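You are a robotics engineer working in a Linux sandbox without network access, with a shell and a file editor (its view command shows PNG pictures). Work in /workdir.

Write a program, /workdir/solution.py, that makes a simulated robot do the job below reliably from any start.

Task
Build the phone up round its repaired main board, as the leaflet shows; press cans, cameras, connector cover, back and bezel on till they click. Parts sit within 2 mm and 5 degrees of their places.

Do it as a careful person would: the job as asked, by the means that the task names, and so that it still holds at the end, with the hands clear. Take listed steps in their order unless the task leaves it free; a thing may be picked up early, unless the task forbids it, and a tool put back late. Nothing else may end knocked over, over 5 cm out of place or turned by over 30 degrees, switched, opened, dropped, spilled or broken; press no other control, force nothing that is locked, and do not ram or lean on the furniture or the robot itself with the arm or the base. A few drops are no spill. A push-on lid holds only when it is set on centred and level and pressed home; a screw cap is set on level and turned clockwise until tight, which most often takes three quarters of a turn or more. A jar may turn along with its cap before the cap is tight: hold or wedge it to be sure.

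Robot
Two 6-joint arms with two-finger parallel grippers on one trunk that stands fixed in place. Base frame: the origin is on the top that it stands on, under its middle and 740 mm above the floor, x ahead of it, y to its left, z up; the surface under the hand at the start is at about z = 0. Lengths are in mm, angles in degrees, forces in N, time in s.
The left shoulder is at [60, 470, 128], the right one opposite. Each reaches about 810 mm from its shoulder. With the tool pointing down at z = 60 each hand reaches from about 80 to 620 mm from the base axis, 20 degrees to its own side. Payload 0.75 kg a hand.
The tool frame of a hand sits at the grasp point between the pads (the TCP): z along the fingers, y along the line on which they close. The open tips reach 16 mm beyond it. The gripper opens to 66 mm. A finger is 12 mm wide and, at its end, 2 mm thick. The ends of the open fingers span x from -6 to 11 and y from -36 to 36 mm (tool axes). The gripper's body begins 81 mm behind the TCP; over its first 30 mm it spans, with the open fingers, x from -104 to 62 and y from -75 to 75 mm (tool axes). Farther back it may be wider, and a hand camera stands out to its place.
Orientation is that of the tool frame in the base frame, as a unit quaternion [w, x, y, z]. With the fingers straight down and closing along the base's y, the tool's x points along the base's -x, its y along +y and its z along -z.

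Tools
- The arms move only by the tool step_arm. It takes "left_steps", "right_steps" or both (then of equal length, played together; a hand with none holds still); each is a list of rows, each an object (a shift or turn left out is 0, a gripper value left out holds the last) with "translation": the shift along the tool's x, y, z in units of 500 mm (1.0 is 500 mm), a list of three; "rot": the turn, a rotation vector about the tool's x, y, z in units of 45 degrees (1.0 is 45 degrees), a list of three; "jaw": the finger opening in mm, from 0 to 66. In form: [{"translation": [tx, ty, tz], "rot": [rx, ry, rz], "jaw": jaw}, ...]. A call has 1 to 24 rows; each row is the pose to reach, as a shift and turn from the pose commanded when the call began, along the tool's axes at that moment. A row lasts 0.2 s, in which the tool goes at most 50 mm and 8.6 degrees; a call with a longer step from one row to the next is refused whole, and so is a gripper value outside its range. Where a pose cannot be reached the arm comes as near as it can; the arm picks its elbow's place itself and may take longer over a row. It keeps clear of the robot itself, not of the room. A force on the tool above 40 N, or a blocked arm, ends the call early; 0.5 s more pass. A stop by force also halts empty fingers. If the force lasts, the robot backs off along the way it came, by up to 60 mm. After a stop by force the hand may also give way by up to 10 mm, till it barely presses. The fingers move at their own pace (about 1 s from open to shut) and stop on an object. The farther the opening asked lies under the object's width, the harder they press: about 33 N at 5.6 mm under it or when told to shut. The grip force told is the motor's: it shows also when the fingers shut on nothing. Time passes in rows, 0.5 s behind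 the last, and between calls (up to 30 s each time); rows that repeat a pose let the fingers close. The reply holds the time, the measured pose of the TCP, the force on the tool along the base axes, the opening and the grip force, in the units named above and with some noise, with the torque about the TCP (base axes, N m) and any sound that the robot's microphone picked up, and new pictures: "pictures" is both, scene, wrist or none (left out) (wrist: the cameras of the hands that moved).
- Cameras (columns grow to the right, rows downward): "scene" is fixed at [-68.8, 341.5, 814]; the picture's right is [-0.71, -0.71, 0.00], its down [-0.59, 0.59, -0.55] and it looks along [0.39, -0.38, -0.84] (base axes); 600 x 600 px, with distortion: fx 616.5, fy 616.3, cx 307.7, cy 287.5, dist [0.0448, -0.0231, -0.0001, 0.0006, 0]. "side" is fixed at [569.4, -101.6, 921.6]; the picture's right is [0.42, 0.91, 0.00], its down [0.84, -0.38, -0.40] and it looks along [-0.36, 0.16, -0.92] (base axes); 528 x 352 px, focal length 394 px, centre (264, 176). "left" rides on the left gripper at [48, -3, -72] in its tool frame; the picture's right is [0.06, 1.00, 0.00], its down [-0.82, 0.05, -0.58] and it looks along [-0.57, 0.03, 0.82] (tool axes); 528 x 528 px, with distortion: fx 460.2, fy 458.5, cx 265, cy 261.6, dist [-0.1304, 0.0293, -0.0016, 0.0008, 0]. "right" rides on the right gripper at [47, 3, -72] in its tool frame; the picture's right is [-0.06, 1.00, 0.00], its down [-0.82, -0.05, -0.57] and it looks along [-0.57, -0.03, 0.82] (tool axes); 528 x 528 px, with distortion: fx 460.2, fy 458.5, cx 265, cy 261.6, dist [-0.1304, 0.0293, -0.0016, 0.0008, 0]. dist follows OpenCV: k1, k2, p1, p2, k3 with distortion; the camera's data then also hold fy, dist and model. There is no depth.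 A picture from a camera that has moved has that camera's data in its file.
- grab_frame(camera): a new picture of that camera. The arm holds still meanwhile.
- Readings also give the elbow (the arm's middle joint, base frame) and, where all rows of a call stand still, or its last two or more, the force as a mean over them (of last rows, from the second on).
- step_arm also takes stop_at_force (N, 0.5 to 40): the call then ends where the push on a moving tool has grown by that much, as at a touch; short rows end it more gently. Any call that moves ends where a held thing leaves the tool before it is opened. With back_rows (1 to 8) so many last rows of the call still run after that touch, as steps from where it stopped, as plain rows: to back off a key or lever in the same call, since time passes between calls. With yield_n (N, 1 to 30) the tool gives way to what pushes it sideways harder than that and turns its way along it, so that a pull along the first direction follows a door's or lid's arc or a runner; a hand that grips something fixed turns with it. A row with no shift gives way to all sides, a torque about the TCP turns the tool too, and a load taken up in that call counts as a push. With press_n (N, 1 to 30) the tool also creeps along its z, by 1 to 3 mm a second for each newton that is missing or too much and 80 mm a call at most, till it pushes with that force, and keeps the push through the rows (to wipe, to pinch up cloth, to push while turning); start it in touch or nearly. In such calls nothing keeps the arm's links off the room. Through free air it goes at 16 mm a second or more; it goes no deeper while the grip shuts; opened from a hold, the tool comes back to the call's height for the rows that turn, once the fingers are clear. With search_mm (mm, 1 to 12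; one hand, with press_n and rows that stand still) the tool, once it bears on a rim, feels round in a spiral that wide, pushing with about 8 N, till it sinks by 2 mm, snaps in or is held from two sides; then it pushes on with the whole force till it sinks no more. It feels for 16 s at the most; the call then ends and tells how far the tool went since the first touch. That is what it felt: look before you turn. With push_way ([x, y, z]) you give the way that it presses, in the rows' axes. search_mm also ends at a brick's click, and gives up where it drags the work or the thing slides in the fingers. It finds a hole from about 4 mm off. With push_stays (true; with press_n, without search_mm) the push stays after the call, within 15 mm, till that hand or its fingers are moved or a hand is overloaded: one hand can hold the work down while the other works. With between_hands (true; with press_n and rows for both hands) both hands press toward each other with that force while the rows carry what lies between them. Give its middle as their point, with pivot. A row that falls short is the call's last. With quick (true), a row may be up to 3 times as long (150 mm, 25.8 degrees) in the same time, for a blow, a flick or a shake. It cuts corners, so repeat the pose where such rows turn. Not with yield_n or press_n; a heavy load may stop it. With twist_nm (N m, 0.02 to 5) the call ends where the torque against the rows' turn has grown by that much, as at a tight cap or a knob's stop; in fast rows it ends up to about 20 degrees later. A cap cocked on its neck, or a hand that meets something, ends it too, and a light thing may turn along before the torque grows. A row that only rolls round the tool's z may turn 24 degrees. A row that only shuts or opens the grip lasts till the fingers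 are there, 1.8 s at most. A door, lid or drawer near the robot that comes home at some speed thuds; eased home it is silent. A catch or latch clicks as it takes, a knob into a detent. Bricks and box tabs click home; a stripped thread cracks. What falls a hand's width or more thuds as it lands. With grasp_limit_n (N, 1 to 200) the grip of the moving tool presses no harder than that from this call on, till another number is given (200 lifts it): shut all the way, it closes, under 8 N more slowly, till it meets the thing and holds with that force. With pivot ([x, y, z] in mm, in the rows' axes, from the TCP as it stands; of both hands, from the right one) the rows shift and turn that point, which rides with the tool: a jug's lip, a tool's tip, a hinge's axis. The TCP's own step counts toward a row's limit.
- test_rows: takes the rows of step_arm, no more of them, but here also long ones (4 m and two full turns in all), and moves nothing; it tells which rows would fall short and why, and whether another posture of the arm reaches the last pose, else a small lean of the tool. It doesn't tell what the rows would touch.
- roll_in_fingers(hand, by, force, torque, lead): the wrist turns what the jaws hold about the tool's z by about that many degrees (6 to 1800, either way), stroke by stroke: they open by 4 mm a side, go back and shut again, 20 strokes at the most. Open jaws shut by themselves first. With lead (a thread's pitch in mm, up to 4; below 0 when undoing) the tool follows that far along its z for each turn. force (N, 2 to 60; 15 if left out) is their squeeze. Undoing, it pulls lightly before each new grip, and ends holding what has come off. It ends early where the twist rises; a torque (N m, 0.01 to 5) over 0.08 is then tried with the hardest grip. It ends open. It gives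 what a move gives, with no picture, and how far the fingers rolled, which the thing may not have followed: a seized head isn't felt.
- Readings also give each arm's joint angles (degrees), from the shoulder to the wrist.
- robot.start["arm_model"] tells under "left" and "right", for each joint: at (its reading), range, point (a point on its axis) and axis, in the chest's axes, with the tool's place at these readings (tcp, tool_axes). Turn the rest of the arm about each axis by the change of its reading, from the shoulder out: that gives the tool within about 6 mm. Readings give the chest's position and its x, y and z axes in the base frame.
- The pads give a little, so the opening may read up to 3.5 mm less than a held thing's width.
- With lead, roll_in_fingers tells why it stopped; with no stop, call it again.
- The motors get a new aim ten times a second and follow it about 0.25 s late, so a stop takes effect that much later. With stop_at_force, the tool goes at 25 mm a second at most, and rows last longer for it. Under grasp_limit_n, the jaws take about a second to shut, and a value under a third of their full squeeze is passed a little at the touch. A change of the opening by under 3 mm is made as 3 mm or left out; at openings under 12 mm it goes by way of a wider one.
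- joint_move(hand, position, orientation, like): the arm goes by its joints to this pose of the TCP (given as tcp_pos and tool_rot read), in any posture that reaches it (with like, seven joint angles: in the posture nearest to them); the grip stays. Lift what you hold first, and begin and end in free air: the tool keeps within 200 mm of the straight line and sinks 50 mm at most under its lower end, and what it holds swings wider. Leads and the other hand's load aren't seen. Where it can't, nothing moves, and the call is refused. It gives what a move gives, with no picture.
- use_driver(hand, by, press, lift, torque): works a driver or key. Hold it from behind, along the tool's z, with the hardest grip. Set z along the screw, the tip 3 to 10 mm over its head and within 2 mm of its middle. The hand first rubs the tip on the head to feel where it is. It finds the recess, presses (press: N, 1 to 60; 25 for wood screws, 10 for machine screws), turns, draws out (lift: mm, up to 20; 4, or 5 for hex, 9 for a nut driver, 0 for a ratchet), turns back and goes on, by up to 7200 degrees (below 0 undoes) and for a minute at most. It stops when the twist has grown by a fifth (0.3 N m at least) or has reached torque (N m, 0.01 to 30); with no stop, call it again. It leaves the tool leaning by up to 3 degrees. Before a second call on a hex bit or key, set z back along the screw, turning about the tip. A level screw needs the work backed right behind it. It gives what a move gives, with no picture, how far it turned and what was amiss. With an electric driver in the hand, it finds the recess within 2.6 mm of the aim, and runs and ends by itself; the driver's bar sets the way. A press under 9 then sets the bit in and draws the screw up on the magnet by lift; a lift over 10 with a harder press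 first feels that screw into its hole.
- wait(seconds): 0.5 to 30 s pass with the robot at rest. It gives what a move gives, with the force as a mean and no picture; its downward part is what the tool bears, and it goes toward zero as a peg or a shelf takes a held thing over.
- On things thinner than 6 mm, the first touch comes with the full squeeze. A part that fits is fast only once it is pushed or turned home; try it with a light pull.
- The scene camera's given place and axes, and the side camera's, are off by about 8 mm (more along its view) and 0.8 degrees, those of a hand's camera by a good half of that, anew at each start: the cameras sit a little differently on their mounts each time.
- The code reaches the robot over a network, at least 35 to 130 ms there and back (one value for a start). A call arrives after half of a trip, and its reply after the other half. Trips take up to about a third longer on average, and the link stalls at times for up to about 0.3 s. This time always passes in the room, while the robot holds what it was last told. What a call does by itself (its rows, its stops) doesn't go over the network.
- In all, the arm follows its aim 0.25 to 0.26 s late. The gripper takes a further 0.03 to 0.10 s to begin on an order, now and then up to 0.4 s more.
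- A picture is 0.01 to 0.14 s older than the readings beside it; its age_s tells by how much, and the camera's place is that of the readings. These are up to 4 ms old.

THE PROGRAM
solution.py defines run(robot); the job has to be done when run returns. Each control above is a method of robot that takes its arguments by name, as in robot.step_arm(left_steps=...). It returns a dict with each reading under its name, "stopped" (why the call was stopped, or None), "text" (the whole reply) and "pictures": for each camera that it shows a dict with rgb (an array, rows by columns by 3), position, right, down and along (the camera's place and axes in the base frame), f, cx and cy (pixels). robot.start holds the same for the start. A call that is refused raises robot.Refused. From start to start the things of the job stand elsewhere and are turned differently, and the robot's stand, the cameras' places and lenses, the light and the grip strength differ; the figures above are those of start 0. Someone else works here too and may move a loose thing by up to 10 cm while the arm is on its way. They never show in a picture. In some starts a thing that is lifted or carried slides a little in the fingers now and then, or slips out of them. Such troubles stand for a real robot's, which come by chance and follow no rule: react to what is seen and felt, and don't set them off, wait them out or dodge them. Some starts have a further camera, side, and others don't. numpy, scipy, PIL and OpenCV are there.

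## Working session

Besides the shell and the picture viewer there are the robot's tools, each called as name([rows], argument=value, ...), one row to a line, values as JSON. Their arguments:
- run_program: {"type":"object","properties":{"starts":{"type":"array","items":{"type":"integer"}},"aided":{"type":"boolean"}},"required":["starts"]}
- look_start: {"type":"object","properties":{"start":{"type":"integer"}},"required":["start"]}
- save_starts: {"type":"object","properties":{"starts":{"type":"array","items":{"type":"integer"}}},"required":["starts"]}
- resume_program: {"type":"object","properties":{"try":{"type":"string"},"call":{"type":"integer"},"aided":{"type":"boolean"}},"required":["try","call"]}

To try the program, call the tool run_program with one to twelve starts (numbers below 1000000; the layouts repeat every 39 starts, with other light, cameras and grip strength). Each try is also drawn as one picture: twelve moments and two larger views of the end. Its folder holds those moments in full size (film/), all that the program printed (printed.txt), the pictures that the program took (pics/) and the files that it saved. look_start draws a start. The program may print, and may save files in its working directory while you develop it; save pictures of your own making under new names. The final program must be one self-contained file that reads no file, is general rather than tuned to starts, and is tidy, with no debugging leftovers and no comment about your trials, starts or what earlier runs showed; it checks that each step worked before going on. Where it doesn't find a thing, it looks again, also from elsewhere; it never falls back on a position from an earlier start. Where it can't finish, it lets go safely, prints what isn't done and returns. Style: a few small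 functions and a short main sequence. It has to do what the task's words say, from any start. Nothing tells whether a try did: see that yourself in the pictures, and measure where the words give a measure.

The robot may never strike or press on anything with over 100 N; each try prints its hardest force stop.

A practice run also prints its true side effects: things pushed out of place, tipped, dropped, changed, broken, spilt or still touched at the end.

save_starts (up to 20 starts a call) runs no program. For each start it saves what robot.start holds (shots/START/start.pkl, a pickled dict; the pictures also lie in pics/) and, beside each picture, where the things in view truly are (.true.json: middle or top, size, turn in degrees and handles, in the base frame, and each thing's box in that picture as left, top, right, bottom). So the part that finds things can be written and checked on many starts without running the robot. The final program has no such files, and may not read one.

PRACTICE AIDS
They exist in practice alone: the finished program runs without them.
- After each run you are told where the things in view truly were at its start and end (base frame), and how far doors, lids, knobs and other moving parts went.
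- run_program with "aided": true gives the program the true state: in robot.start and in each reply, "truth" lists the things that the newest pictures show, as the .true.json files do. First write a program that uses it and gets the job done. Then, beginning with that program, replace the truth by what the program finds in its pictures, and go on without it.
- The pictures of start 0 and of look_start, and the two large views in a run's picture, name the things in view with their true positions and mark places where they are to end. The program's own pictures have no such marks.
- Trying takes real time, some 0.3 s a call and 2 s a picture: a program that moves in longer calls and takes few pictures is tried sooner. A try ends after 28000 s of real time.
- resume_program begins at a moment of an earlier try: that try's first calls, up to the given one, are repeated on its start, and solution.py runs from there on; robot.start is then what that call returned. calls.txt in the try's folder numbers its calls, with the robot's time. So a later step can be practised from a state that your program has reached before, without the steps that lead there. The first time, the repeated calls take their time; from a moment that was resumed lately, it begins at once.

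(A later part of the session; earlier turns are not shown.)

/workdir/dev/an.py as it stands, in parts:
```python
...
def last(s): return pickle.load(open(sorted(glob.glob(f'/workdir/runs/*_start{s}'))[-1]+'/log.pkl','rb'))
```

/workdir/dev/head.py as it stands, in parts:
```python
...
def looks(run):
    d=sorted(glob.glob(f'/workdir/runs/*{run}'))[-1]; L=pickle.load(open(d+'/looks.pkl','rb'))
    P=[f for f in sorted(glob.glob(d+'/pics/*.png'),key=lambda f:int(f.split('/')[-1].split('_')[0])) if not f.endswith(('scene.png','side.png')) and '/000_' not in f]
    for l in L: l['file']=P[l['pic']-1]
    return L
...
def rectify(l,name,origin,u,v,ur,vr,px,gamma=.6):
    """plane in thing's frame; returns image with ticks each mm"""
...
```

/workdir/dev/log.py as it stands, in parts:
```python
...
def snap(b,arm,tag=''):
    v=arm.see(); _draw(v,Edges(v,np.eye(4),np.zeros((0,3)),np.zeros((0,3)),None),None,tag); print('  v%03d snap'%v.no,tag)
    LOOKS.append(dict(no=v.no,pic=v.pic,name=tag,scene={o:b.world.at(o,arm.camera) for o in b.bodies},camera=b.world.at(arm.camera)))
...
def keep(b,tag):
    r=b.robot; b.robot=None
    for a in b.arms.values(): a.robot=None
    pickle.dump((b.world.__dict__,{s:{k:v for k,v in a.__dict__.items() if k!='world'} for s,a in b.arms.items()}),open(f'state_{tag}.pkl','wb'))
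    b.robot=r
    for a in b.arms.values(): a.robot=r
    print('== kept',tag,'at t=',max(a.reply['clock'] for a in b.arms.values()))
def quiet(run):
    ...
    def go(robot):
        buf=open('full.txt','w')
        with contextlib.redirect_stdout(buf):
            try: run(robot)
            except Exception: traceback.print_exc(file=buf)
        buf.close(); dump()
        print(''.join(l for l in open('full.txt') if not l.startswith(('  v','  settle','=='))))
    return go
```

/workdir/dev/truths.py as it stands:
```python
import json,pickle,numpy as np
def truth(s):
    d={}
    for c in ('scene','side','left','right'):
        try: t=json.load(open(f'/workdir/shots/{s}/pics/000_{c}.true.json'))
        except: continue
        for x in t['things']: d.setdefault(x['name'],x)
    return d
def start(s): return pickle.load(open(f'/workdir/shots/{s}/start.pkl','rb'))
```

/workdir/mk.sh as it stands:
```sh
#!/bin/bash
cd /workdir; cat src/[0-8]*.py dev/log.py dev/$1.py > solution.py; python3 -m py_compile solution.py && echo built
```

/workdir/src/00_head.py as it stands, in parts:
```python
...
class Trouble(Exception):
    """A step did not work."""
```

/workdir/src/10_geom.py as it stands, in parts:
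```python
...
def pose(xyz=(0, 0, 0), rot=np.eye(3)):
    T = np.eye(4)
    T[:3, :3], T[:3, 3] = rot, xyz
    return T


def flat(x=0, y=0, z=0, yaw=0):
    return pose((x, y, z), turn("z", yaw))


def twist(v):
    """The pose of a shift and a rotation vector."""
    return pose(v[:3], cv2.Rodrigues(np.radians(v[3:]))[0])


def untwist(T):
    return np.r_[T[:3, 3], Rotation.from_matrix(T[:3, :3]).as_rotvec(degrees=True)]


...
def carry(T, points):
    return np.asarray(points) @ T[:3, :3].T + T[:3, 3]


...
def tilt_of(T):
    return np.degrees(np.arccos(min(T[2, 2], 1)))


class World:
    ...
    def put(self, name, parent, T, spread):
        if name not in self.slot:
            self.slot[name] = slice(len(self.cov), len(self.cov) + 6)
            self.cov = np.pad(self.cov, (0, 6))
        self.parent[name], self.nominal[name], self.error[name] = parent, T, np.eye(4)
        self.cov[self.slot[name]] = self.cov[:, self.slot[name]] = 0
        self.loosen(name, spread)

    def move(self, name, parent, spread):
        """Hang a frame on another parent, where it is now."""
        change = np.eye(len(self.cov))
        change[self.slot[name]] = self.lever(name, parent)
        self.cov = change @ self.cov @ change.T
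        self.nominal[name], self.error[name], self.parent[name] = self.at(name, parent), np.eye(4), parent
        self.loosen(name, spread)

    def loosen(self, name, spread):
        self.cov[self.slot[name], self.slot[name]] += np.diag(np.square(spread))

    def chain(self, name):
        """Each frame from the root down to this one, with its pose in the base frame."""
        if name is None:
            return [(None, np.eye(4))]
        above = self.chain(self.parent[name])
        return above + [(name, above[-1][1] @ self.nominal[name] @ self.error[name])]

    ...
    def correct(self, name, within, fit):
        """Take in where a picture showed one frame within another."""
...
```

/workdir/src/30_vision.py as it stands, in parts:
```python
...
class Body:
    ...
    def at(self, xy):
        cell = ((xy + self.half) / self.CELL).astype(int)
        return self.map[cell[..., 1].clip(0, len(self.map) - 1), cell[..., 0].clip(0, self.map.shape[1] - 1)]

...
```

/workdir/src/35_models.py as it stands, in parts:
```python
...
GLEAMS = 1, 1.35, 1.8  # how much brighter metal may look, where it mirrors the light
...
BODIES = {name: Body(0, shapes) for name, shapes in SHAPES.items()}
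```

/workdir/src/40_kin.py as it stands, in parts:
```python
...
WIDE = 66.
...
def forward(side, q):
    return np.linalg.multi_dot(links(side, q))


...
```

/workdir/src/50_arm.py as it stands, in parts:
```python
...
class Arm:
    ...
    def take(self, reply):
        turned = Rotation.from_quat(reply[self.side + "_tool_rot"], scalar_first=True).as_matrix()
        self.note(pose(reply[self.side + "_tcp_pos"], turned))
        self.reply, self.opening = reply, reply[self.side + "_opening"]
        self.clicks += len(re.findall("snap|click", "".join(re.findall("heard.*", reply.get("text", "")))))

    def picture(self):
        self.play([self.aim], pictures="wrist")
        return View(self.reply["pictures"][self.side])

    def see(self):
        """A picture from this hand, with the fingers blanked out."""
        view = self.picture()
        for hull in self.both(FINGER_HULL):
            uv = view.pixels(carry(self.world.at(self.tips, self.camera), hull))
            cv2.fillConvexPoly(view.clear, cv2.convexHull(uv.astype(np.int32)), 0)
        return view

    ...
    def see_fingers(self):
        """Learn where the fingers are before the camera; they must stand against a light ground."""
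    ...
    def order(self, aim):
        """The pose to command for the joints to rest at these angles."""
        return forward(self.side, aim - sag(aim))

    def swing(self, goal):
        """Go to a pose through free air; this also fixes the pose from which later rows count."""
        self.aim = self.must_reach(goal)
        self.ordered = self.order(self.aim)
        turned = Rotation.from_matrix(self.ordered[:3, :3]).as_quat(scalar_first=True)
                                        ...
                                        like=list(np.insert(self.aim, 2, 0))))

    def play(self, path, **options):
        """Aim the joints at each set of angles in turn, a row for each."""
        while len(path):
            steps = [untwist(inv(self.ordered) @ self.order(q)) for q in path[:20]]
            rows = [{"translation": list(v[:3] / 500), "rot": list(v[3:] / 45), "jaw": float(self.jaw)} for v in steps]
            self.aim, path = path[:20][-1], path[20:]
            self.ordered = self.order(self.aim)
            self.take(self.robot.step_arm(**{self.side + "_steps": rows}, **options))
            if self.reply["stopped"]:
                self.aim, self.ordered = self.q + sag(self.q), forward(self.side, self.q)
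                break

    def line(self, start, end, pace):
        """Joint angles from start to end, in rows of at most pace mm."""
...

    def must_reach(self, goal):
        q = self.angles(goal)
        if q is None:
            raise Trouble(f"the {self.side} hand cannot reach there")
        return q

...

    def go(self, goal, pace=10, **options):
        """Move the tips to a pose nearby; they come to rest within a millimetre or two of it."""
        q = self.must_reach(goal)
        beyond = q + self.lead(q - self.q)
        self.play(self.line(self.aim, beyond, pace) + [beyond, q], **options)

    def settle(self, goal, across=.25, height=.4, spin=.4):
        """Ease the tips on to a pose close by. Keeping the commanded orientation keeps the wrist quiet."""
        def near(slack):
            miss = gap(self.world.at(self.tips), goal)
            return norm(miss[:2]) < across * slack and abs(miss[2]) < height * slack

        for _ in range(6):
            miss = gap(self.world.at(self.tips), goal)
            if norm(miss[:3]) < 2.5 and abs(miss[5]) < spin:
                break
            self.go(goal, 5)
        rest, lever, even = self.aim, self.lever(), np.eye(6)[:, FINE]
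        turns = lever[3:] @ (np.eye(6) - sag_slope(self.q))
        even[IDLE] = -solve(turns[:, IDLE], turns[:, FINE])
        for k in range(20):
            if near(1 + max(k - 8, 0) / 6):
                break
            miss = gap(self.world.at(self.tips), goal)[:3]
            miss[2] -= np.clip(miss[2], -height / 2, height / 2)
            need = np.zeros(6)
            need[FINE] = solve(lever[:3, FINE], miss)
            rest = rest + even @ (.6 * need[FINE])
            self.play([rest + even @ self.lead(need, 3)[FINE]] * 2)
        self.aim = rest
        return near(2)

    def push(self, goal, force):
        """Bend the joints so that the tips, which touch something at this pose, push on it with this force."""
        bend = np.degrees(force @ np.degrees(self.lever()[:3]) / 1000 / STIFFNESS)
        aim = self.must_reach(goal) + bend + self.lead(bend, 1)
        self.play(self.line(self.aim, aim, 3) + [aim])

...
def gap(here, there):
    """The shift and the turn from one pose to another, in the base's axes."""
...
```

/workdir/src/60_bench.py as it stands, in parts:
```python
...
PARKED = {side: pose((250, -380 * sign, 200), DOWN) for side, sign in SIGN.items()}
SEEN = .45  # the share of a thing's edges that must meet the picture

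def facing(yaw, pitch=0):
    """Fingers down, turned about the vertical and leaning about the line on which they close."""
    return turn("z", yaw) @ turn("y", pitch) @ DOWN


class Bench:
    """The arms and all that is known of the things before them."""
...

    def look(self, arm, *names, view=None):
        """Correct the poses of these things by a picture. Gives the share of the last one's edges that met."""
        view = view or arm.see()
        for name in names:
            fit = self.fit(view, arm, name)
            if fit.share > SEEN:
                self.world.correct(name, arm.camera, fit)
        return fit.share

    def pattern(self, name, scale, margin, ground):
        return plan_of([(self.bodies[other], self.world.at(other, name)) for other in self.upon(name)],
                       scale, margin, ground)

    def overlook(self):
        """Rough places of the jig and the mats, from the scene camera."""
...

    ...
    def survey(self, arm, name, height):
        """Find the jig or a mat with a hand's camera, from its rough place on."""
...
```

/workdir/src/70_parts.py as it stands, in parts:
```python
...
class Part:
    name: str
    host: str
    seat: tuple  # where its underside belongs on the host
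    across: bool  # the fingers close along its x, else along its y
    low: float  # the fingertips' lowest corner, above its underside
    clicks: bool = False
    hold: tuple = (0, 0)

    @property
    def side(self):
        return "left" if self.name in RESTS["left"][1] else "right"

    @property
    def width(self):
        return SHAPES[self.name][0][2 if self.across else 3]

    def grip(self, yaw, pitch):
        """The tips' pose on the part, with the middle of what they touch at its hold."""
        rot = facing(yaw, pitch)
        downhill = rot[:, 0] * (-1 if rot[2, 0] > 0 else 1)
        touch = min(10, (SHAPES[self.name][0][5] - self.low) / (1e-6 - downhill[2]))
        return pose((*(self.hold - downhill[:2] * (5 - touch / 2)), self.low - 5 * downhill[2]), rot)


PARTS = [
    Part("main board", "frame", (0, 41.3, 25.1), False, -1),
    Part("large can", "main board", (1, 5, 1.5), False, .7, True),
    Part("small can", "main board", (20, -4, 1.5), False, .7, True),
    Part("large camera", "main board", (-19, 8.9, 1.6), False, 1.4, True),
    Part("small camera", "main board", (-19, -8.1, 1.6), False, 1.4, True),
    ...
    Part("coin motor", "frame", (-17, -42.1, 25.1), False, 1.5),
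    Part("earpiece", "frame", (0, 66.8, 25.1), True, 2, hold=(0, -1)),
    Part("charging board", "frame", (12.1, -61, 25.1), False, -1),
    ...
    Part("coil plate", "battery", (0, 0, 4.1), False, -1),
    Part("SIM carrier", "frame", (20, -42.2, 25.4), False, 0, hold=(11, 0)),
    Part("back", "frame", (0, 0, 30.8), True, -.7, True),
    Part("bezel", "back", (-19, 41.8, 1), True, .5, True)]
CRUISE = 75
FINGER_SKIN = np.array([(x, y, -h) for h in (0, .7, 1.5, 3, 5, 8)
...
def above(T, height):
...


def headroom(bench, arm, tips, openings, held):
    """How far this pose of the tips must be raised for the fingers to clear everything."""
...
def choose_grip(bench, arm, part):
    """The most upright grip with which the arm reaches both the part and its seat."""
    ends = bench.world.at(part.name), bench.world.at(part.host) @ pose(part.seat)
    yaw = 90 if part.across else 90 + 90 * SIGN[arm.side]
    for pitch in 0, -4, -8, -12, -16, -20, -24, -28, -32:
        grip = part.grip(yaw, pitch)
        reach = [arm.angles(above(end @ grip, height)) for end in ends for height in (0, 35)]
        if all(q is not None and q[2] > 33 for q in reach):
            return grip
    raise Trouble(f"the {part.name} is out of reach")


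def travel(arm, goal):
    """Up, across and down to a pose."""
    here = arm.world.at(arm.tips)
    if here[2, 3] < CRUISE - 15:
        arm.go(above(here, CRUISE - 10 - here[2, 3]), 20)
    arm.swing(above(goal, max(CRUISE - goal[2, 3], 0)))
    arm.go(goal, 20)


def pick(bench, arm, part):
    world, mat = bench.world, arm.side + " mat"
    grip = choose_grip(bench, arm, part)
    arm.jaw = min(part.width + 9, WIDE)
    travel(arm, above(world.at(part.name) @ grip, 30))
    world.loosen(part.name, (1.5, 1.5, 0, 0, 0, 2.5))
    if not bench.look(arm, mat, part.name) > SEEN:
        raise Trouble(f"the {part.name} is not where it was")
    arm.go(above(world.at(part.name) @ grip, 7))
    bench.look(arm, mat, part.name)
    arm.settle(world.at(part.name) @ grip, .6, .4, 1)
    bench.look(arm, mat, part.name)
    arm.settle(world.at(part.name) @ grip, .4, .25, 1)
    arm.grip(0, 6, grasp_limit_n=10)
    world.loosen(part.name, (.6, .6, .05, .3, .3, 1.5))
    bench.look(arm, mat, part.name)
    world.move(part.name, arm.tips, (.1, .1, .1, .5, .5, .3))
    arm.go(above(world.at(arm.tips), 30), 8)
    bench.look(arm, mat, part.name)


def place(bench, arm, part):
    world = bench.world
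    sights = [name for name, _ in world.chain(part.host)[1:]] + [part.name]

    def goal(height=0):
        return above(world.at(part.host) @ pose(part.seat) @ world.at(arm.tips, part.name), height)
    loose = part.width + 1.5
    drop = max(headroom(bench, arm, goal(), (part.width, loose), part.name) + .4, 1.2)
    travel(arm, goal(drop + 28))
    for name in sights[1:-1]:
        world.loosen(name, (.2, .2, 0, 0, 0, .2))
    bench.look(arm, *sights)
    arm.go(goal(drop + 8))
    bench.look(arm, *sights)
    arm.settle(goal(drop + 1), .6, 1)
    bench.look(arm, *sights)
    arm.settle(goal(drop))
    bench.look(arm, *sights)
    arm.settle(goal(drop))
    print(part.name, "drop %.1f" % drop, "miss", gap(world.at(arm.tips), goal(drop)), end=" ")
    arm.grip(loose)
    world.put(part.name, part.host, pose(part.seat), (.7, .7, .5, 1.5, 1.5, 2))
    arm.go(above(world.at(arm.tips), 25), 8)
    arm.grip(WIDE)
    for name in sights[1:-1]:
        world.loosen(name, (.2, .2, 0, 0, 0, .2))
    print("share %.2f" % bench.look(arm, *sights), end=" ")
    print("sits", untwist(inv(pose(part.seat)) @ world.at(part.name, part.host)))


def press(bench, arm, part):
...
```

```bash
cd /workdir; grep '^  v ' runs/024_start1/full.txt
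```

```text
  v big [ 0.03 -0.06 -0.  ] F  6.7 | [-0.04  0.07 -0.14] F  7.5 | [-0.01 -0.04  0.19] F-13.5 | [ 0.02 -0.05 -0.11] F 11.0 | [ 0.27 -0.07  0.02]
  v tiny [-0.   -0.02  0.02] F  3.0 | [-0.04  0.05 -0.09] F  1.9 | [ 0.04  0.03 -0.09] F 10.2 | [-0.04  0.03  0.15] F -6.1 | [ 0.21 -0.27  0.15]
  v big [-0.06  0.12 -0.06] F 13.9 | [0. 0. 0.] F  4.3 | [-0.02  0.04 -0.02] F  3.3 | [0. 0. 0.] F  2.7 | [ 0.32 -0.25  0.32]
  v tiny [ 0.01 -0.06  0.05] F -1.9 | [-0.08  0.1  -0.13] F -2.4 | [ 0.02 -0.1   0.07] F  1.3 | [ 0.02 -0.07  0.05] F  1.5 | [ 0.14 -0.18  0.17]
  v big [ 0.04 -0.11  0.1 ] F  6.6 | [-0.04  0.04 -0.01] F 10.3 | [-0.01  0.02 -0.01] F 10.5 | [-0.02  0.04 -0.02] F 10.0 | [-0.19  0.02 -0.  ]
  v tiny [ 0.04 -0.13  0.09] F -2.0 | [0. 0. 0.] F -2.9 | [-0.02  0.04 -0.02] F  3.8 | [-0.01  0.04 -0.03] F  4.5 | [ 0.3   0.2  -0.03]
  v big [ 0.1  -0.19  0.2 ] F -0.6 | [-0.02  0.02  0.  ] F -1.0 | [-0.09  0.06  0.06] F  6.1 | [ 0.05 -0.09  0.01] F  7.4 | [ 0.18  0.01 -0.08]
  v tiny [-0.   -0.02  0.02] F  4.4 | [-0.02  0.04 -0.02] F  3.6 | [-0.03 -0.    0.15] F -5.1 | [ 0.09 -0.17  0.22] F  8.7 | [0.09 0.01 0.01]
  v big [ 0.04 -0.12  0.33] F  0.5 | [-0.   -0.02  0.02] F  1.1 | [ 0.02 -0.07  0.05] F  2.0 | [-0.07  0.09 -0.14] F  2.2 | [ 0.13 -0.18  0.16]
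  v tiny [-0.   -0.02  0.02] F  9.4 | [-0.1   0.17 -0.15] F  9.6 | [-0.   -0.03  0.04] F  4.4 | [-0.01  0.01  0.01] F  5.1 | [-0.13  0.01  0.2 ]
  v big [-0.01 -0.02  0.03] F  7.9 | [-0.02  0.02  0.  ] F  7.0 | [-0.02  0.    0.02] F  4.2 | [-0.04  0.01  0.03] F  3.9 | [-0.32 -0.01  0.22]
  v tiny [-0.02  0.02  0.  ] F  5.5 | [-0.   -0.02  0.02] F  6.4 | [-0.06  0.15 -0.19] F 16.5 | [-0.02 -0.03  0.16] F -5.8 | [ 0.19 -0.2   0.1 ]
```

```bash
cd /workdir
python3 - <<'E'
def sub(f,a,b):
    s=open(f).read(); assert a in s,(f,a); open(f,'w').write(s.replace(a,b,1))
def between(f,a,b,new):
    s=open(f).read(); i=s.index(a); j=s.index(b,i) if b else len(s); open(f,'w').write(s[:i]+new+s[j:])
A='src/50_arm.py'
between(A,'    def play(self','    def must_reach','''    def play(self, stations, pace=20, **options):
        """Aim the joints at each set of angles in turn, in rows of at most pace mm."""
        path = []
        for start, end in zip([self.aim] + stations, stations):
            way = gap(forward(self.side, start), forward(self.side, end))
            path += list(np.linspace(start, end, int(max(norm(way[:3]) / pace, norm(way[3:]) / 7)) + 2)[1:])
        while path:
            steps = [untwist(inv(self.ordered) @ self.order(q)) for q in path[:24]]
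            rows = [{"translation": list(v[:3] / 500), "rot": list(v[3:] / 45), "jaw": float(self.jaw)} for v in steps]
            self.aim, path = path[:24][-1], path[24:]
            self.take(self.robot.step_arm(**{self.side + "_steps": rows}, **options))
            if self.reply["stopped"]:
                self.aim, path = self.q, []
            self.ordered = self.order(self.aim)

''')
between(A,'    def go(self','        rest, lever','''    def go(self, *goals, pace=10):
        """Move the tips in straight lines through these poses; they stop within a few millimetres of the last."""
        here, q, stations = self.world.at(self.tips), self.q, []
        for goal in goals:
            way = gap(here, goal)
            count = int(max(norm(way[:3]), 2 * norm(way[3:])) / 35) + 1
            for k in range(1, count + 1):
                before, q = q, self.must_reach(shifted(here, way * k / count))
                lead = self.lead((q - before) * count)
                stations += [before + lead, q + lead] if k == 1 else [q + lead]
            here = goal
        self.play(stations + [stations[-1], q], pace)

    def settle(self, goal, across=.25, height=.4, spin=.4, point=(0, 0, 0)):
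        """Ease the tips, or a point they carry, to a pose close by. A fixed commanded orientation keeps the wrist quiet."""
        def missing():
            return carry(goal, point) - carry(self.world.at(self.tips), point)

        def near(slack):
            return norm(missing()[:2]) < across * slack and abs(missing()[2]) < height * slack

        for _ in range(6):
            if norm(missing()) < 3 and abs(gap(self.world.at(self.tips), goal)[5]) < spin:
                break
            self.go(goal, pace=5)
''')
sub(A,'''            miss = gap(self.world.at(self.tips), goal)[:3]
            miss[2]''','''            miss = missing()
            miss[2]''')
sub(A,'self.play(self.line(self.aim, aim, 3) + [aim])','self.play([aim, aim], 3)')
s=open(A).read()+'''

def shifted(here, way):
    """The pose that lies this gap away."""
    return pose(here[:3, 3] + way[:3], twist(way)[:3, :3] @ here[:3, :3])
'''
open(A,'w').write(s)
P='src/70_parts.py'
sub(P,'''    hold: tuple = (0, 0)
''','''    hold: tuple = (0, 0)
    lean: float = 0  # the least that the fingers lean outward
''')
sub(P,'Part("SIM carrier", "frame", (20, -42.2, 25.4), False, 0, hold=(11, 0))','Part("SIM carrier", "frame", (19.3, -42.2, 25.1), False, -4.3, hold=(14.3, 0), lean=20)')
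sub(P,'False, 2, hold' if False else 'True, 2, hold=(0, -1)','True, 1.2, hold=(0, -1)')
sub(P,'CRUISE = 75','CRUISE = 52')
sub(P,'''    for pitch in 0, -4, -8, -12, -16, -20, -24, -28, -32:
        grip = part.grip(yaw, pitch)''','''    for lean in np.arange(part.lean, 33, 4):
        grip = part.grip(yaw, -lean)''')
between(P,'def travel','def pick','''def travel(arm, goal):
    """Up, across and down to a pose."""
    here = arm.world.at(arm.tips)
    arm.go(*(above(T, max(CRUISE - T[2, 3], 0)) for T in (here, goal)), goal, pace=20)


''')
s=open(P).read()
s=s.replace('30), 8)','30), pace=8)').replace('25), 8)','25), pace=8)').replace('loose = part.width + 1.5','loose = arm.opening + 3.3')
s+='''

WALL = 31.75


def slide_in(bench, arm, part):
    world = bench.world
    sights = "jig", "frame", part.name

    def goal(out, up):
        return world.at("frame") @ flat(out, 0, up) @ pose(part.seat) @ world.at(arm.tips, part.name)

    def nose():
        return carry(world.at(part.name, arm.tips), (-12.6, 0, 0))
    travel(arm, goal(35, 20))
    world.loosen("frame", (.2, .2, 0, 0, 0, .2))
    bench.look(arm, *sights)
    arm.go(goal(33, 4))
    bench.look(arm, *sights)
    for out, up in (30, 1), (27.5, .9), (26, .9), (24.5, .8), (23, .6), (22, .3), (20.5, .2), (18.5, .2), (16, .2), (13.5, .2), (11, .2), (8.5, .2), (6.5, .2), (4.7, .2):
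        ok = arm.settle(goal(out, up), .4, .3, .8 if out > 27 else 9, nose())
        world.loosen(part.name, (.05, .05, .05, .1, .3, .1))
        if out < 25:
            world.loosen("frame", (.1, .1, .05, .05, .05, .1))
        share = bench.look(arm, *sights)
        print("  sim", out, ok, "%.2f" % share, untwist(inv(pose(part.seat)) @ world.at(part.name, "frame")), arm.reply["right_force"])
    arm.grip(arm.opening + 6)
    world.move(part.name, "frame", (.3, .2, .1, .3, .3, .5))
    tips = world.at(arm.tips, "frame")
    arm.go(world.at("frame") @ flat(8) @ tips)
    arm.grip(0, 5)
    bench.look(arm, *sights)

    def touch(out):
        return world.at("frame") @ pose((WALL + out + 5, -42.2, 23.5), tips[:3, :3])
    for out in 7, 5, 3, 1.5, .3:
        ok = arm.settle(touch(out), .5, .6, 9)
        print("  push", out, ok, gap(touch(0), world.at(arm.tips))[:3], arm.reply["right_force"])
    for force in 2, 4, 6:
        arm.push(touch(0), world.at("frame")[:3, 0] * -force)
        print("  push N", force, gap(touch(0), world.at(arm.tips))[:3], arm.reply["right_force"])
    arm.go(touch(8), above(touch(12), 12))
    arm.grip(WIDE)
    world.put(part.name, "frame", pose(part.seat), (1.5, .3, .2, .3, .3, .5))
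    world.loosen("frame", (.3, .3, 0, 0, 0, .3))
    print("share %.2f" % bench.look(arm, *sights), untwist(inv(pose(part.seat)) @ world.at(part.name, part.host)))
'''
open(P,'w').write(s)
E
cat > dev/e18.py <<'E'
@quiet
def run(robot):
    b=Bench(robot); world=b.world; A=b.arms['right']
    for a in b.arms.values(): a.swing(PARKED[a.side])
    b.overlook()
    b.survey(A,'right mat',10)
    A.see_fingers(); A.grip(30); A.see_fingers(); A.jaw=66
    b.survey(A,'jig',22)
    b.look(A,'jig','frame')
    for part in [PARTS[k] for k in (10,12,13)]:
        keep(b,part.name)
        try:
            pick(b,A,part); print(part.name,'held',A.opening,A.reply['right_gripper_force'],untwist(world.at(A.tips,part.name))[:3],'tilt %.0f'%(180-tilt_of(world.at(A.tips))))
            (slide_in if part.lean else place)(b,A,part)
            if part.clicks:
                press(b,A,part)
                for y in -55,55:
                    touch=pose(carry(world.at('back'),(0,y,1)),world.at(A.tips)[:3,:3]); A.jaw=0
                    A.go(above(touch,8)); A.settle(above(touch,1.5),.6,.6,3)
                    for f in 6,14,22: A.push(touch,np.array([0,0,-f])); print('   end push',f,gap(touch,world.at(A.tips))[:3],A.reply['right_force'])
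                    A.push(touch,np.zeros(3)); A.go(above(touch,10))
        except Trouble as e: print('TROUBLE',e)
E
./mk.sh e18
```

```text
built
```

run_program(starts=[1,7])

```text
start 1: the program ran to its end; ended at 407 s after 321 calls; force stops 0; side effects: none; picture: runs/025_start1/film.png
truly, at the start (base frame, mm): repaired main board middle [245.0, 223.0, 16.0], turned -103.0 degrees; phone earpiece middle [344.0, 116.0, 15.0], turned -103.0 degrees; coin motor middle [227.0, 145.0, 15.0], turned -103.0 degrees; loudspeaker box middle [416.0, 190.0, 16.0], turned -103.0 degrees; small charging board middle [401.0, 121.0, 15.0], turned -103.0 degrees; flat phone battery middle [242.0, -165.0, 15.0], turned -102.0 degrees; charging coil plate middle [320.0, -182.0, 13.0], turned -102.0 degrees; sim card carrier middle [406.0, -188.0, 15.0], turned -102.0 degrees; large shield can middle [310.0, 218.0, 14.0], turned -103.0 degrees; small shield can middle [300.0, 174.0, 14.0], turned -103.0 degrees; connector cover middle [290.0, 128.0, 14.0], turned -103.0 degrees; large camera middle [364.0, 206.0, 15.0], turned -103.0 degrees; small camera middle [354.0, 163.0, 15.0], turned -103.0 degrees; teal phone back middle [271.0, -269.0, 14.0], turned -102.0 degrees; camera bezel middle [396.0, -259.0, 14.0], turned -102.0 degrees; open phone frame middle [308.0, 0.0, 27.0], turned -90.0 degrees
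truly, at the end (base frame, mm): repaired main board middle [245.0, 223.0, 16.0], turned -103.0 degrees; phone earpiece middle [344.0, 116.0, 15.0], turned -103.0 degrees; coin motor middle [227.0, 145.0, 15.0], turned -103.0 degrees; loudspeaker box middle [416.0, 190.0, 16.0], turned -103.0 degrees; small charging board middle [401.0, 121.0, 15.0], turned -103.0 degrees; flat phone battery middle [302.0, 0.0, 27.0], turned -90.0 degrees; charging coil plate middle [320.0, -182.0, 13.0], turned -102.0 degrees; sim card carrier middle [266.0, -19.0, 27.0], turned -90.0 degrees; large shield can middle [310.0, 218.0, 14.0], turned -103.0 degrees; small shield can middle [300.0, 174.0, 14.0], turned -103.0 degrees; connector cover middle [290.0, 128.0, 14.0], turned -103.0 degrees; large camera middle [364.0, 206.0, 15.0], turned -103.0 degrees; small camera middle [354.0, 163.0, 15.0], turned -103.0 degrees; teal phone back middle [308.0, 0.0, 32.0], turned -90.0 degrees; camera bezel middle [396.0, -259.0, 14.0], turned -102.0 degrees; open phone frame middle [308.0, 0.0, 27.0], turned -90.0 degrees
.6 9.6 [14.84  0.02 -2.57] tilt 20
  sim 30 True 0.94 [29.87  0.05  1.26  0.34  0.39 -0.05] [-0.1, -0.7, -1.4]
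  sim 27.5 True 0.94 [27.36  0.24  0.59  0.45  0.72 -0.08] [-2.8, -6.1, 3.0]
  sim 26 True 0.94 [26.32 -0.02  0.2   0.61  0.89 -0.03] [-3.4, -6.1, 3.9]
  sim 24.5 True 0.94 [24.34  0.02  0.78  0.17  0.48  0.06] [-1.1, -0.9, 0.0]
  sim 23 True 0.92 [23.19  0.14  0.36  0.56  0.86  0.26] [-0.3, 1.7, 2.4]
  sim 22 True 0.94 [21.72  0.32 -0.05  0.49  0.92  0.33] [-5.1, -6.9, 1.6]
  sim 20.5 True 0.93 [20.32  0.26 -0.01  0.46  0.99  0.35] [-2.2, -4.8, 2.3]
  sim 18.5 True 0.92 [18.48  0.11  0.21  0.17  0.77  0.21] [-1.8, -3.6, 0.3]
  sim 16 True 0.92 [15.78  0.21 -0.35  0.42  1.    0.23] [-4.4, -8.3, 0.2]
  sim 13.5 True 0.83 [13.17  0.08 -0.32  0.29  0.82  0.39] [-2.0, -5.0, 0.2]
  sim 11 True 0.90 [10.69  0.51  0.29  0.27  0.73  0.47] [-1.4, -2.0, 0.4]
  sim 8.5 True 0.87 [ 8.59 -0.2  -0.59  0.48  0.91  0.31] [-4.6, -6.4, 0.1]
  sim 6.5 True 0.77 [ 6.65  0.32 -0.3   0.25  0.75  0.5 ] [0.1, -1.2, 1.8]
  sim 4.7 True 0.78 [ 4.63 -0.2  -0.35  0.28  0.82  0.34] [-1.4, -3.1, 1.9]
  push 7 True [ 0.39 -7.06  0.41] [2.0, 1.9, 2.6]
  push 5 True [ 0.11 -4.92  0.41] [1.8, 1.5, 4.2]
  push 3 True [ 0.13 -3.11  0.21] [-4.9, -5.9, -1.4]
  push 1.5 True [ 0.32 -1.89 -0.03] [-1.9, -4.2, 0.1]
  push 0.3 True [ 0.35 -0.59 -0.54] [-8.3, -13.8, -0.5]
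  push N 2 [0.11 0.   0.33] [-3.5, -7.8, -4.3]
  push N 4 [0.44 0.21 0.85] [-2.1, -10.3, -2.1]
  push N 6 [1.18 0.61 1.18] [-3.7, -10.9, -0.9]
share nan [ 0.  0. -0.  0. -0.  0.]
back held 59.8 10.2 [-0.03 -0.02 -0.62] tilt 0
back drop 1.8 miss [-0.15 -0.05  0.05 -0.41  0.31 -0.2 ]   v048 jig              n 299 share 0.94 [-0.2  -0.1   0.02 -0.02  0.05  0.02] sd [0.17 0.17 0.17 0.06] 0.1s g0
share 0.78 sits [0.03 0.13 0.9  0.39 0.25 0.16]
   push 3 [-0.42 -1.09  0.77] [-3.3, -6.0, 0.5]
   push 6 [-0.93 -1.38  0.37] [2.8, 7.9, 8.4]
   push 10 [-0.86 -1.42  0.46] [-3.7, -8.2, 11.2]
   push 14 [-0.86 -1.52  0.36] [2.6, 6.0, 19.3]
   push 18 [-0.86 -1.62  0.26] [2.7, 3.3, 21.3]
  !! t=346.9  ['heard: snap']
   push 22 [-0.63 -1.52 -0.76] [8.5, 16.4, 26.3]
   pressed: share 0.81 [ 0.07 -0.18  0.69  0.34  0.16  0.13]
   end push 6 [-0.7  -0.54 -0.74] [0.4, 1.6, 5.2]
   end push 14 [-0.73 -0.77 -0.85] [4.7, 8.1, 19.3]
   end push 22 [-0.73 -0.87 -0.85] [3.6, 9.0, 24.9]
   end push 6 [-0.86 -2.04 -0.76] [-14.3, -20.7, 0.8]
   end push 14 [-0.86 -2.23 -0.86] [-6.2, -10.9, 15.4]
   end push 22 [-0.83 -2.53 -0.88] [8.7, 13.0, 27.7]

start 7: the program ran to its end; ended at 382 s after 287 calls; force stops 0; side effects: none; picture: runs/025_start7/film.png
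truly, at the start (base frame, mm): repaired main board middle [219.0, 160.0, 16.0], turned -95.0 degrees; phone earpiece middle [331.0, 68.0, 15.0], turned -95.0 degrees; loudspeaker box middle [393.0, 151.0, 16.0], turned -95.0 degrees; small charging board middle [388.0, 81.0, 15.0], turned -95.0 degrees; flat phone battery middle [216.0, -193.0, 15.0], turned -102.0 degrees; charging coil plate middle [295.0, -209.0, 13.0], turned -102.0 degrees; sim card carrier middle [380.0, -215.0, 15.0], turned -102.0 degrees; large shield can middle [284.0, 165.0, 14.0], turned -95.0 degrees; small shield can middle [281.0, 120.0, 14.0], turned -95.0 degrees; connector cover middle [277.0, 72.0, 14.0], turned -95.0 degrees; large camera middle [339.0, 160.0, 15.0], turned -95.0 degrees; small camera middle [335.0, 115.0, 15.0], turned -95.0 degrees; teal phone back middle [246.0, -296.0, 14.0], turned -102.0 degrees; camera bezel middle [370.0, -287.0, 14.0], turned -102.0 degrees; open phone frame middle [358.0, -50.0, 27.0], turned -90.0 degrees; small parts board middle [300.0, 118.0, 7.0], turned -95.0 degrees
truly, at the end (base frame, mm): repaired main board middle [219.0, 160.0, 16.0], turned -95.0 degrees; phone earpiece middle [331.0, 68.0, 15.0], turned -95.0 degrees; coin motor middle [212.0, 80.0, 15.0], turned -95.0 degrees; loudspeaker box middle [393.0, 151.0, 16.0], turned -95.0 degrees; small charging board middle [388.0, 81.0, 15.0], turned -95.0 degrees; flat phone battery middle [351.0, -50.0, 27.0], turned -90.0 degrees; charging coil plate middle [295.0, -209.0, 13.0], turned -102.0 degrees; sim card carrier middle [316.0, -69.0, 27.0], turned -90.0 degrees; large shield can middle [284.0, 165.0, 14.0], turned -95.0 degrees; small shield can middle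 [281.0, 120.0, 14.0], turned -95.0 degrees; connector cover middle [277.0, 72.0, 14.0], turned -95.0 degrees; large camera middle [339.0, 160.0, 15.0], turned -95.0 degrees; small camera middle [335.0, 115.0, 15.0], turned -95.0 degrees; teal phone back middle [358.0, -50.0, 32.0], turned -90.0 degrees; open phone frame middle [358.0, -50.0, 27.0], turned -90.0 degrees; phone leaflet middle [600.0, 57.0, 133.0], turned -99.0 degrees
 sits [-0.    0.06 -0.36 -0.06  0.57 -0.13]
SIM carrier held 14.7 8.1 [14.58 -0.02 -2.79] tilt 20
  sim 30 True 0.89 [29.88 -0.04  1.09  0.42  0.27 -0.13] [-0.7, 0.4, 0.5]
  sim 27.5 True 0.95 [27.63  0.54  1.03  0.41  0.21  0.03] [0.8, 0.4, -0.1]
  sim 26 True 0.94 [26.11 -0.14  0.99  0.6   0.47  0.1 ] [-2.0, -3.7, 2.2]
  sim 24.5 True 0.94 [24.63  0.03  0.2   0.47  0.57 -0.11] [-2.2, -2.4, 0.2]
  sim 23 True 0.93 [23.12  0.19  0.12  0.49  0.63  0.06] [-0.6, -0.8, 3.1]
  sim 22 True 0.93 [22.21 -0.03 -0.07  0.59  0.77  0.08] [-3.0, -3.8, 3.4]
  sim 20.5 True 0.68 [20.74  0.42 -0.02  0.2   0.04  0.12] [-1.1, -1.6, 0.5]
  sim 18.5 True 0.72 [18.91  0.04 -0.03  0.51  0.27  0.15] [-1.2, -1.8, 2.6]
  sim 16 True 0.80 [16.06  0.24  0.17  0.   -0.03  0.17] [-2.4, -3.7, -1.8]
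  sim 13.5 True 0.81 [13.73  0.02 -0.02  0.41  0.29 -0.  ] [-3.7, -5.2, 2.1]
  sim 11 True 0.87 [10.99  0.39  0.31  0.3   0.24  0.19] [-2.4, -4.0, 1.3]
  sim 8.5 True 0.86 [ 8.8   0.36 -0.16  0.26  0.27  0.21] [-3.0, -5.0, 0.2]
  sim 6.5 True 0.88 [ 6.47  0.2  -0.    0.4   0.48  0.24] [-2.5, -3.6, 2.9]
  sim 4.7 True 0.57 [4.78 0.34 0.23 0.17 0.3  0.11] [-2.8, -3.6, 1.1]
  push 7 True [-0.15 -7.21 -0.49] [-2.0, -2.4, -4.9]
  push 5 True [-0.19 -5.16  0.22] [2.5, 0.3, 2.0]
  push 3 True [-0.06 -3.33 -0.18] [1.7, 1.1, 3.4]
  push 1.5 True [-0.17 -1.8  -0.17] [0.5, 0.2, 6.0]
  push 0.3 True [-0.04 -0.27 -0.43] [-5.8, -7.6, 1.0]
  push N 2 [1.15 0.11 2.01] [-4.3, -8.9, -1.2]
  push N 4 [1.44 0.31 2.32] [-5.1, -12.2, -1.0]
  push N 6 [1.92 0.46 2.95] [-11.3, -20.1, -2.6]
share nan [-0.  0. -0. -0.  0. -0.]
back held 59.8 8.5 [-0.08  0.2  -0.55] tilt 0
back drop 1.8 miss [ 0.04  0.16 -0.1  -0.33  0.3  -0.08]   v048 jig              n 297 share 0.91 [-0.14 -0.08 -0.04 -0.02  0.03  0.01] sd [0.17 0.17 0.17 0.06] 0.1s g0
share 0.77 sits [0.18 0.01 0.86 0.47 0.27 0.14]
   push 3 [-0.63 -0.8   0.33] [6.9, 8.2, 5.4]
   push 6 [-0.63 -0.9   0.23] [5.4, 8.8, 10.6]
   push 10 [-0.62 -1.   -0.07] [9.3, 12.6, 18.4]
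   push 14 [-0.62 -1.09 -0.07] [2.4, 3.6, 18.7]
  !! t=327.1  ['heard: snap']
   push 18 [-0.29 -1.   -0.8 ] [6.6, 9.3, 21.2]
   pressed: share 0.81 [ 0.06 -0.25  0.49  0.45  0.21  0.05]
   end push 6 [-0.97 -1.61 -0.27] [-1.0, -0.6, 6.9]
   end push 14 [-0.97 -1.71 -0.47] [3.3, 7.1, 20.1]
   end push 22 [-0.94 -1.82 -0.59] [5.2, 8.8, 27.2]
   end push 6 [-0.35 -1.58 -0.38] [-1.8, -0.8, 7.1]
   end push 14 [-0.31 -1.65 -0.69] [12.8, 14.8, 21.5]
   end push 22 [-0.31 -1.74 -0.69] [1.3, 2.4, 22.8]
```

```bash
cd /workdir
python3 - <<'E'
def sub(f,a,b):
    s=open(f).read(); assert a in s,(f,a); open(f,'w').write(s.replace(a,b,1))
def between(f,a,b,new):
    s=open(f).read(); i=s.index(a); j=s.index(b,i) if b else len(s); open(f,'w').write(s[:i]+new+s[j:])
A='src/50_arm.py'
sub(A,'''            if self.reply["stopped"]:
                self.aim, path = self.q, []
            self.ordered = self.order(self.aim)
''','''            if self.reply["stopped"]:
                self.aim = self.q
            self.ordered = self.order(self.aim)
            if self.reply["stopped"]:
                raise Trouble(self.reply["stopped"].split(";")[0])
''')
B='src/60_bench.py'
between(B,'    def look(self','    def pattern','''    def look(self, arm, *names):
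        """Correct the poses of these things by a picture. Tells whether the last one was seen."""
        view = arm.see()
        for name in names:
            fit = self.fit(view, arm, name)
            if fit.share < .8:
                jolt = np.array(SLIDE if self.world.parent[name] == arm.tips else SHOVE)
                T, doubt = self.world.at(name, arm.camera), self.world.doubt(name, arm.camera)
                moved = self.fit(view, arm, name, T, doubt + np.diag(jolt ** 2))
                if moved.share > max(fit.share + .15, SEEN):
                    self.world.loosen(name, jolt)
                    fit = moved
                    print("  jolt", name, moved.move)
            if fit.share > SEEN:
                self.world.correct(name, arm.camera, fit)
        return fit.share > SEEN

''')
sub(B,'''

def facing''','''SLIDE, SHOVE = (1.5, 1.5, 1.5, 5, 5, 3), (2.5, 2.5, .1, .2, .2, 5)  # how a held and a lying thing may shift unseen


def facing''')
P='src/70_parts.py'
sub(P,'(0, 0, 30.8)','(0, 0, 31.2)')
between(P,'def pick',None,'''def offset(world, part):
    """How far the part is from its seat."""
    return untwist(inv(pose(part.seat)) @ world.at(part.name, part.host))


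def sights(world, name):
    """The things on which this one rests, from the bottom up, and itself."""
    return [name for name, _ in world.chain(name)[1:]]


def pick(bench, arm, part):
    world = bench.world
    grip, ground = choose_grip(bench, arm, part), sights(world, part.name)

    def goal(height=0):
        return above(world.at(part.name) @ grip, height)
    arm.jaw = min(part.width + 9, WIDE)
    travel(arm, goal(30))
    world.loosen(part.name, (1.5, 1.5, 0, 0, 0, 2.5))
    if not bench.look(arm, *ground):
        raise Trouble(f"the {part.name} is not where it was")
    arm.go(goal(7))
    bench.look(arm, *ground)
    arm.settle(goal(), .6, .4, 1)
    bench.look(arm, *ground)
    for _ in range(3):
        arm.settle(goal(), .4, .25, 1)
        arm.grip(0, 6, grasp_limit_n=10)
        miss = gap(world.at(arm.tips), goal())
        world.loosen(part.name, (.6, .6, .05, .3, .3, 1.5))
        bench.look(arm, *ground)
        if abs(miss[2]) < .7 and norm(miss[:2]) < 1.5 and abs(arm.opening - part.width) < 2.2:
            break
        print("  regrip", part.name, miss, arm.opening)
        arm.grip(part.width + 5)
    else:
        raise Trouble(f"the {part.name} was not gripped")
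    world.move(part.name, arm.tips, (.1, .1, .1, .5, .5, .3))
    arm.go(above(world.at(arm.tips), 30), pace=8)
    bench.look(arm, *ground)
    print("  ok held", part.name, arm.opening, untwist(world.at(arm.tips, part.name))[:3], 'tilt %.0f' % (180 - tilt_of(world.at(arm.tips))))


def place(bench, arm, part):
    world = bench.world
    ground = sights(world, part.host)

    def goal(height=0):
        return above(world.at(part.host) @ pose(part.seat) @ world.at(arm.tips, part.name), height)

    def look():
        return bench.look(arm, *ground, part.name)
    loose = arm.opening + 3.3
    drop = max(headroom(bench, arm, goal(), (part.width, loose), part.name) + .4, 1.2)
    travel(arm, goal(drop + 24))
    for name in ground[1:]:
        world.loosen(name, (.2, .2, 0, 0, 0, .2))
    look()
    arm.go(goal(drop + 8))
    look()
    arm.settle(goal(drop + 1), .6, 1)
    look()
    arm.settle(goal(drop))
    look()
    arm.settle(goal(drop))
    miss = gap(world.at(arm.tips), goal(drop))
    arm.grip(loose)
    world.put(part.name, part.host, pose(part.seat), (.7, .7, .7, 1.5, 1.5, 2))
    arm.go(above(world.at(arm.tips), 25), pace=8)
    arm.grip(WIDE)
    for name in ground[1:]:
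        world.loosen(name, (.2, .2, 0, 0, 0, .2))
    seen = look()
    off = offset(world, part)
    good = seen and norm(off[:2]) < .9 and abs(off[2]) < 1.2 and norm(off[3:]) < 3
    print("  ok" if good else "BAD", "placed", part.name, "drop %.1f" % drop, miss, seen, off)


def press(bench, arm, part):
    world = bench.world
    rot = world.at(arm.tips)[:3, :3]
    corner = rot[:, 0] * (-5 if rot[2, 0] > 0 else 5) * min(abs(rot[2, 0]) * 20, 1)
    top = carry(world.at(part.name), (0, 0, BODIES[part.name].tops.max()))
    touch, heard = pose(top - corner, rot), arm.clicks
    arm.jaw = 0
    arm.go(above(touch, 7))
    arm.settle(above(touch, 1.5), .4, .5, 2)
    try:
        for force in 3, 6, 10, 14, 18, 22, 26, 30:
            arm.push(touch, np.array([0, 0, -force]))
            print("  v push", force, gap(touch, world.at(arm.tips))[:3], arm.reply[arm.side + "_force"])
            if arm.clicks > heard:
                break
        arm.push(touch, np.zeros(3))
    except Trouble as trouble:
        print("  press", trouble)
    arm.go(above(touch, 25), pace=8)
    if trouble_free := True:
        arm.grip(WIDE)
    ground = sights(world, part.name)
    for name in ground[1:]:
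        world.loosen(name, (.3, .3, .7 * (name == part.name), 0, 0, .5))
    seen = bench.look(arm, *ground)
    print("  ok" if arm.clicks > heard else "BAD", "pressed", part.name, force, seen, offset(world, part))


WALL = 31.75


def slide_in(bench, arm, part):
    world = bench.world
    ground = "jig", "frame", part.name

    def goal(out, up):
        return world.at("frame") @ flat(out, 0, up) @ pose(part.seat) @ world.at(arm.tips, part.name)

    def nose():
        return carry(world.at(part.name, arm.tips), (-12.6, 0, 0))
    travel(arm, goal(35, 20))
    world.loosen("frame", (.2, .2, 0, 0, 0, .2))
    bench.look(arm, *ground)
    arm.go(goal(33, 4))
    bench.look(arm, *ground)
    for out, up in (30, 1), (27.5, .9), (26, .9), (24.5, .8), (23, .6), (22, .3), (20.5, .2), (18.5, .2), (16, .2), (13.5, .2), (11, .2), (8.5, .2), (6.5, .2), (4.7, .2):
        ok = arm.settle(goal(out, up), .4, .3, .8 if out > 27 else 9, nose())
        world.loosen(part.name, (.05, .05, .05, .1, .3, .1))
        if out < 25:
            world.loosen("frame", (.1, .1, .05, .05, .05, .1))
        seen = bench.look(arm, *ground)
        print("  v sim" if ok and seen else "BAD sim", out, ok, seen, offset(world, part), arm.reply["right_force"])
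    arm.grip(arm.opening + 6)
    world.move(part.name, "frame", (.3, .2, .1, .3, .3, .5))
    tips = world.at(arm.tips, "frame")
    arm.go(world.at("frame") @ flat(8) @ tips)
    seen = bench.look(arm, *ground)
    arm.grip(0, 5)

    def touch(out):
        return world.at("frame") @ pose((WALL + out + 5, -42.2, 23.5), tips[:3, :3])
    for out in 7, 5, 3, 1.5, .3:
        ok = arm.settle(touch(out), .5, .6, 9)
    arm.push(touch(0), world.at("frame")[:3, 0] * -2)
    print("  ok sim", seen, gap(touch(0), world.at(arm.tips))[:3])
    arm.go(touch(8), above(touch(12), 12))
    arm.grip(WIDE)
    world.put(part.name, "frame", pose(part.seat), (.5, .3, .2, .3, .3, .5))
    world.loosen("frame", (.3, .3, 0, 0, 0, .3))
    bench.look(arm, *ground)
''')
sub(P,'''    if trouble_free := True:
        arm.grip(WIDE)
''','''    arm.grip(WIDE)
''')
sub('dev/log.py',"('  v','  settle','==')","('  v','  settle','==','  ok','  !!')")
E
cat > dev/e19.py <<'E'
@quiet
def run(robot):
    b=Bench(robot); world=b.world
    for a in b.arms.values(): a.swing(PARKED[a.side])
    b.overlook()
    for side,A in b.arms.items():
        b.survey(A,side+' mat',10)
        A.see_fingers(); A.grip(30); A.see_fingers(); A.jaw=66
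        b.survey(A,'jig',22)
        b.look(A,'jig','frame')
        for part in PARTS:
            if part.side!=side: continue
            keep(b,part.name)
            try:
                pick(b,A,part)
                (slide_in if part.lean else place)(b,A,part)
                if part.clicks: press(b,A,part)
            except Trouble as e:
                print('TROUBLE',part.name,'t=%.0f'%A.reply['clock'],e,world.at(A.tips)[:3,3])
                snap(b,A,'trouble')
                if world.parent[part.name]==A.tips: world.put(part.name,None,flat(0,0,-100),np.ones(6))
                here=world.at(A.tips); A.go(above(here,max(80-here[2,3],1))); A.grip(WIDE); A.swing(above(here,max(80-here[2,3],1))); snap(b,A,'trouble')
            if A.reply['clock'] and any('stops so far' in l for l in A.reply['text'].split('\n')):
                here=world.at(A.tips); A.go(above(here,max(80-here[2,3],1))); A.swing(above(here,max(80-here[2,3],1)))
        A.go(above(world.at(A.tips),40)); A.swing(PARKED[side])
E
./mk.sh e19
```

```text
built
```

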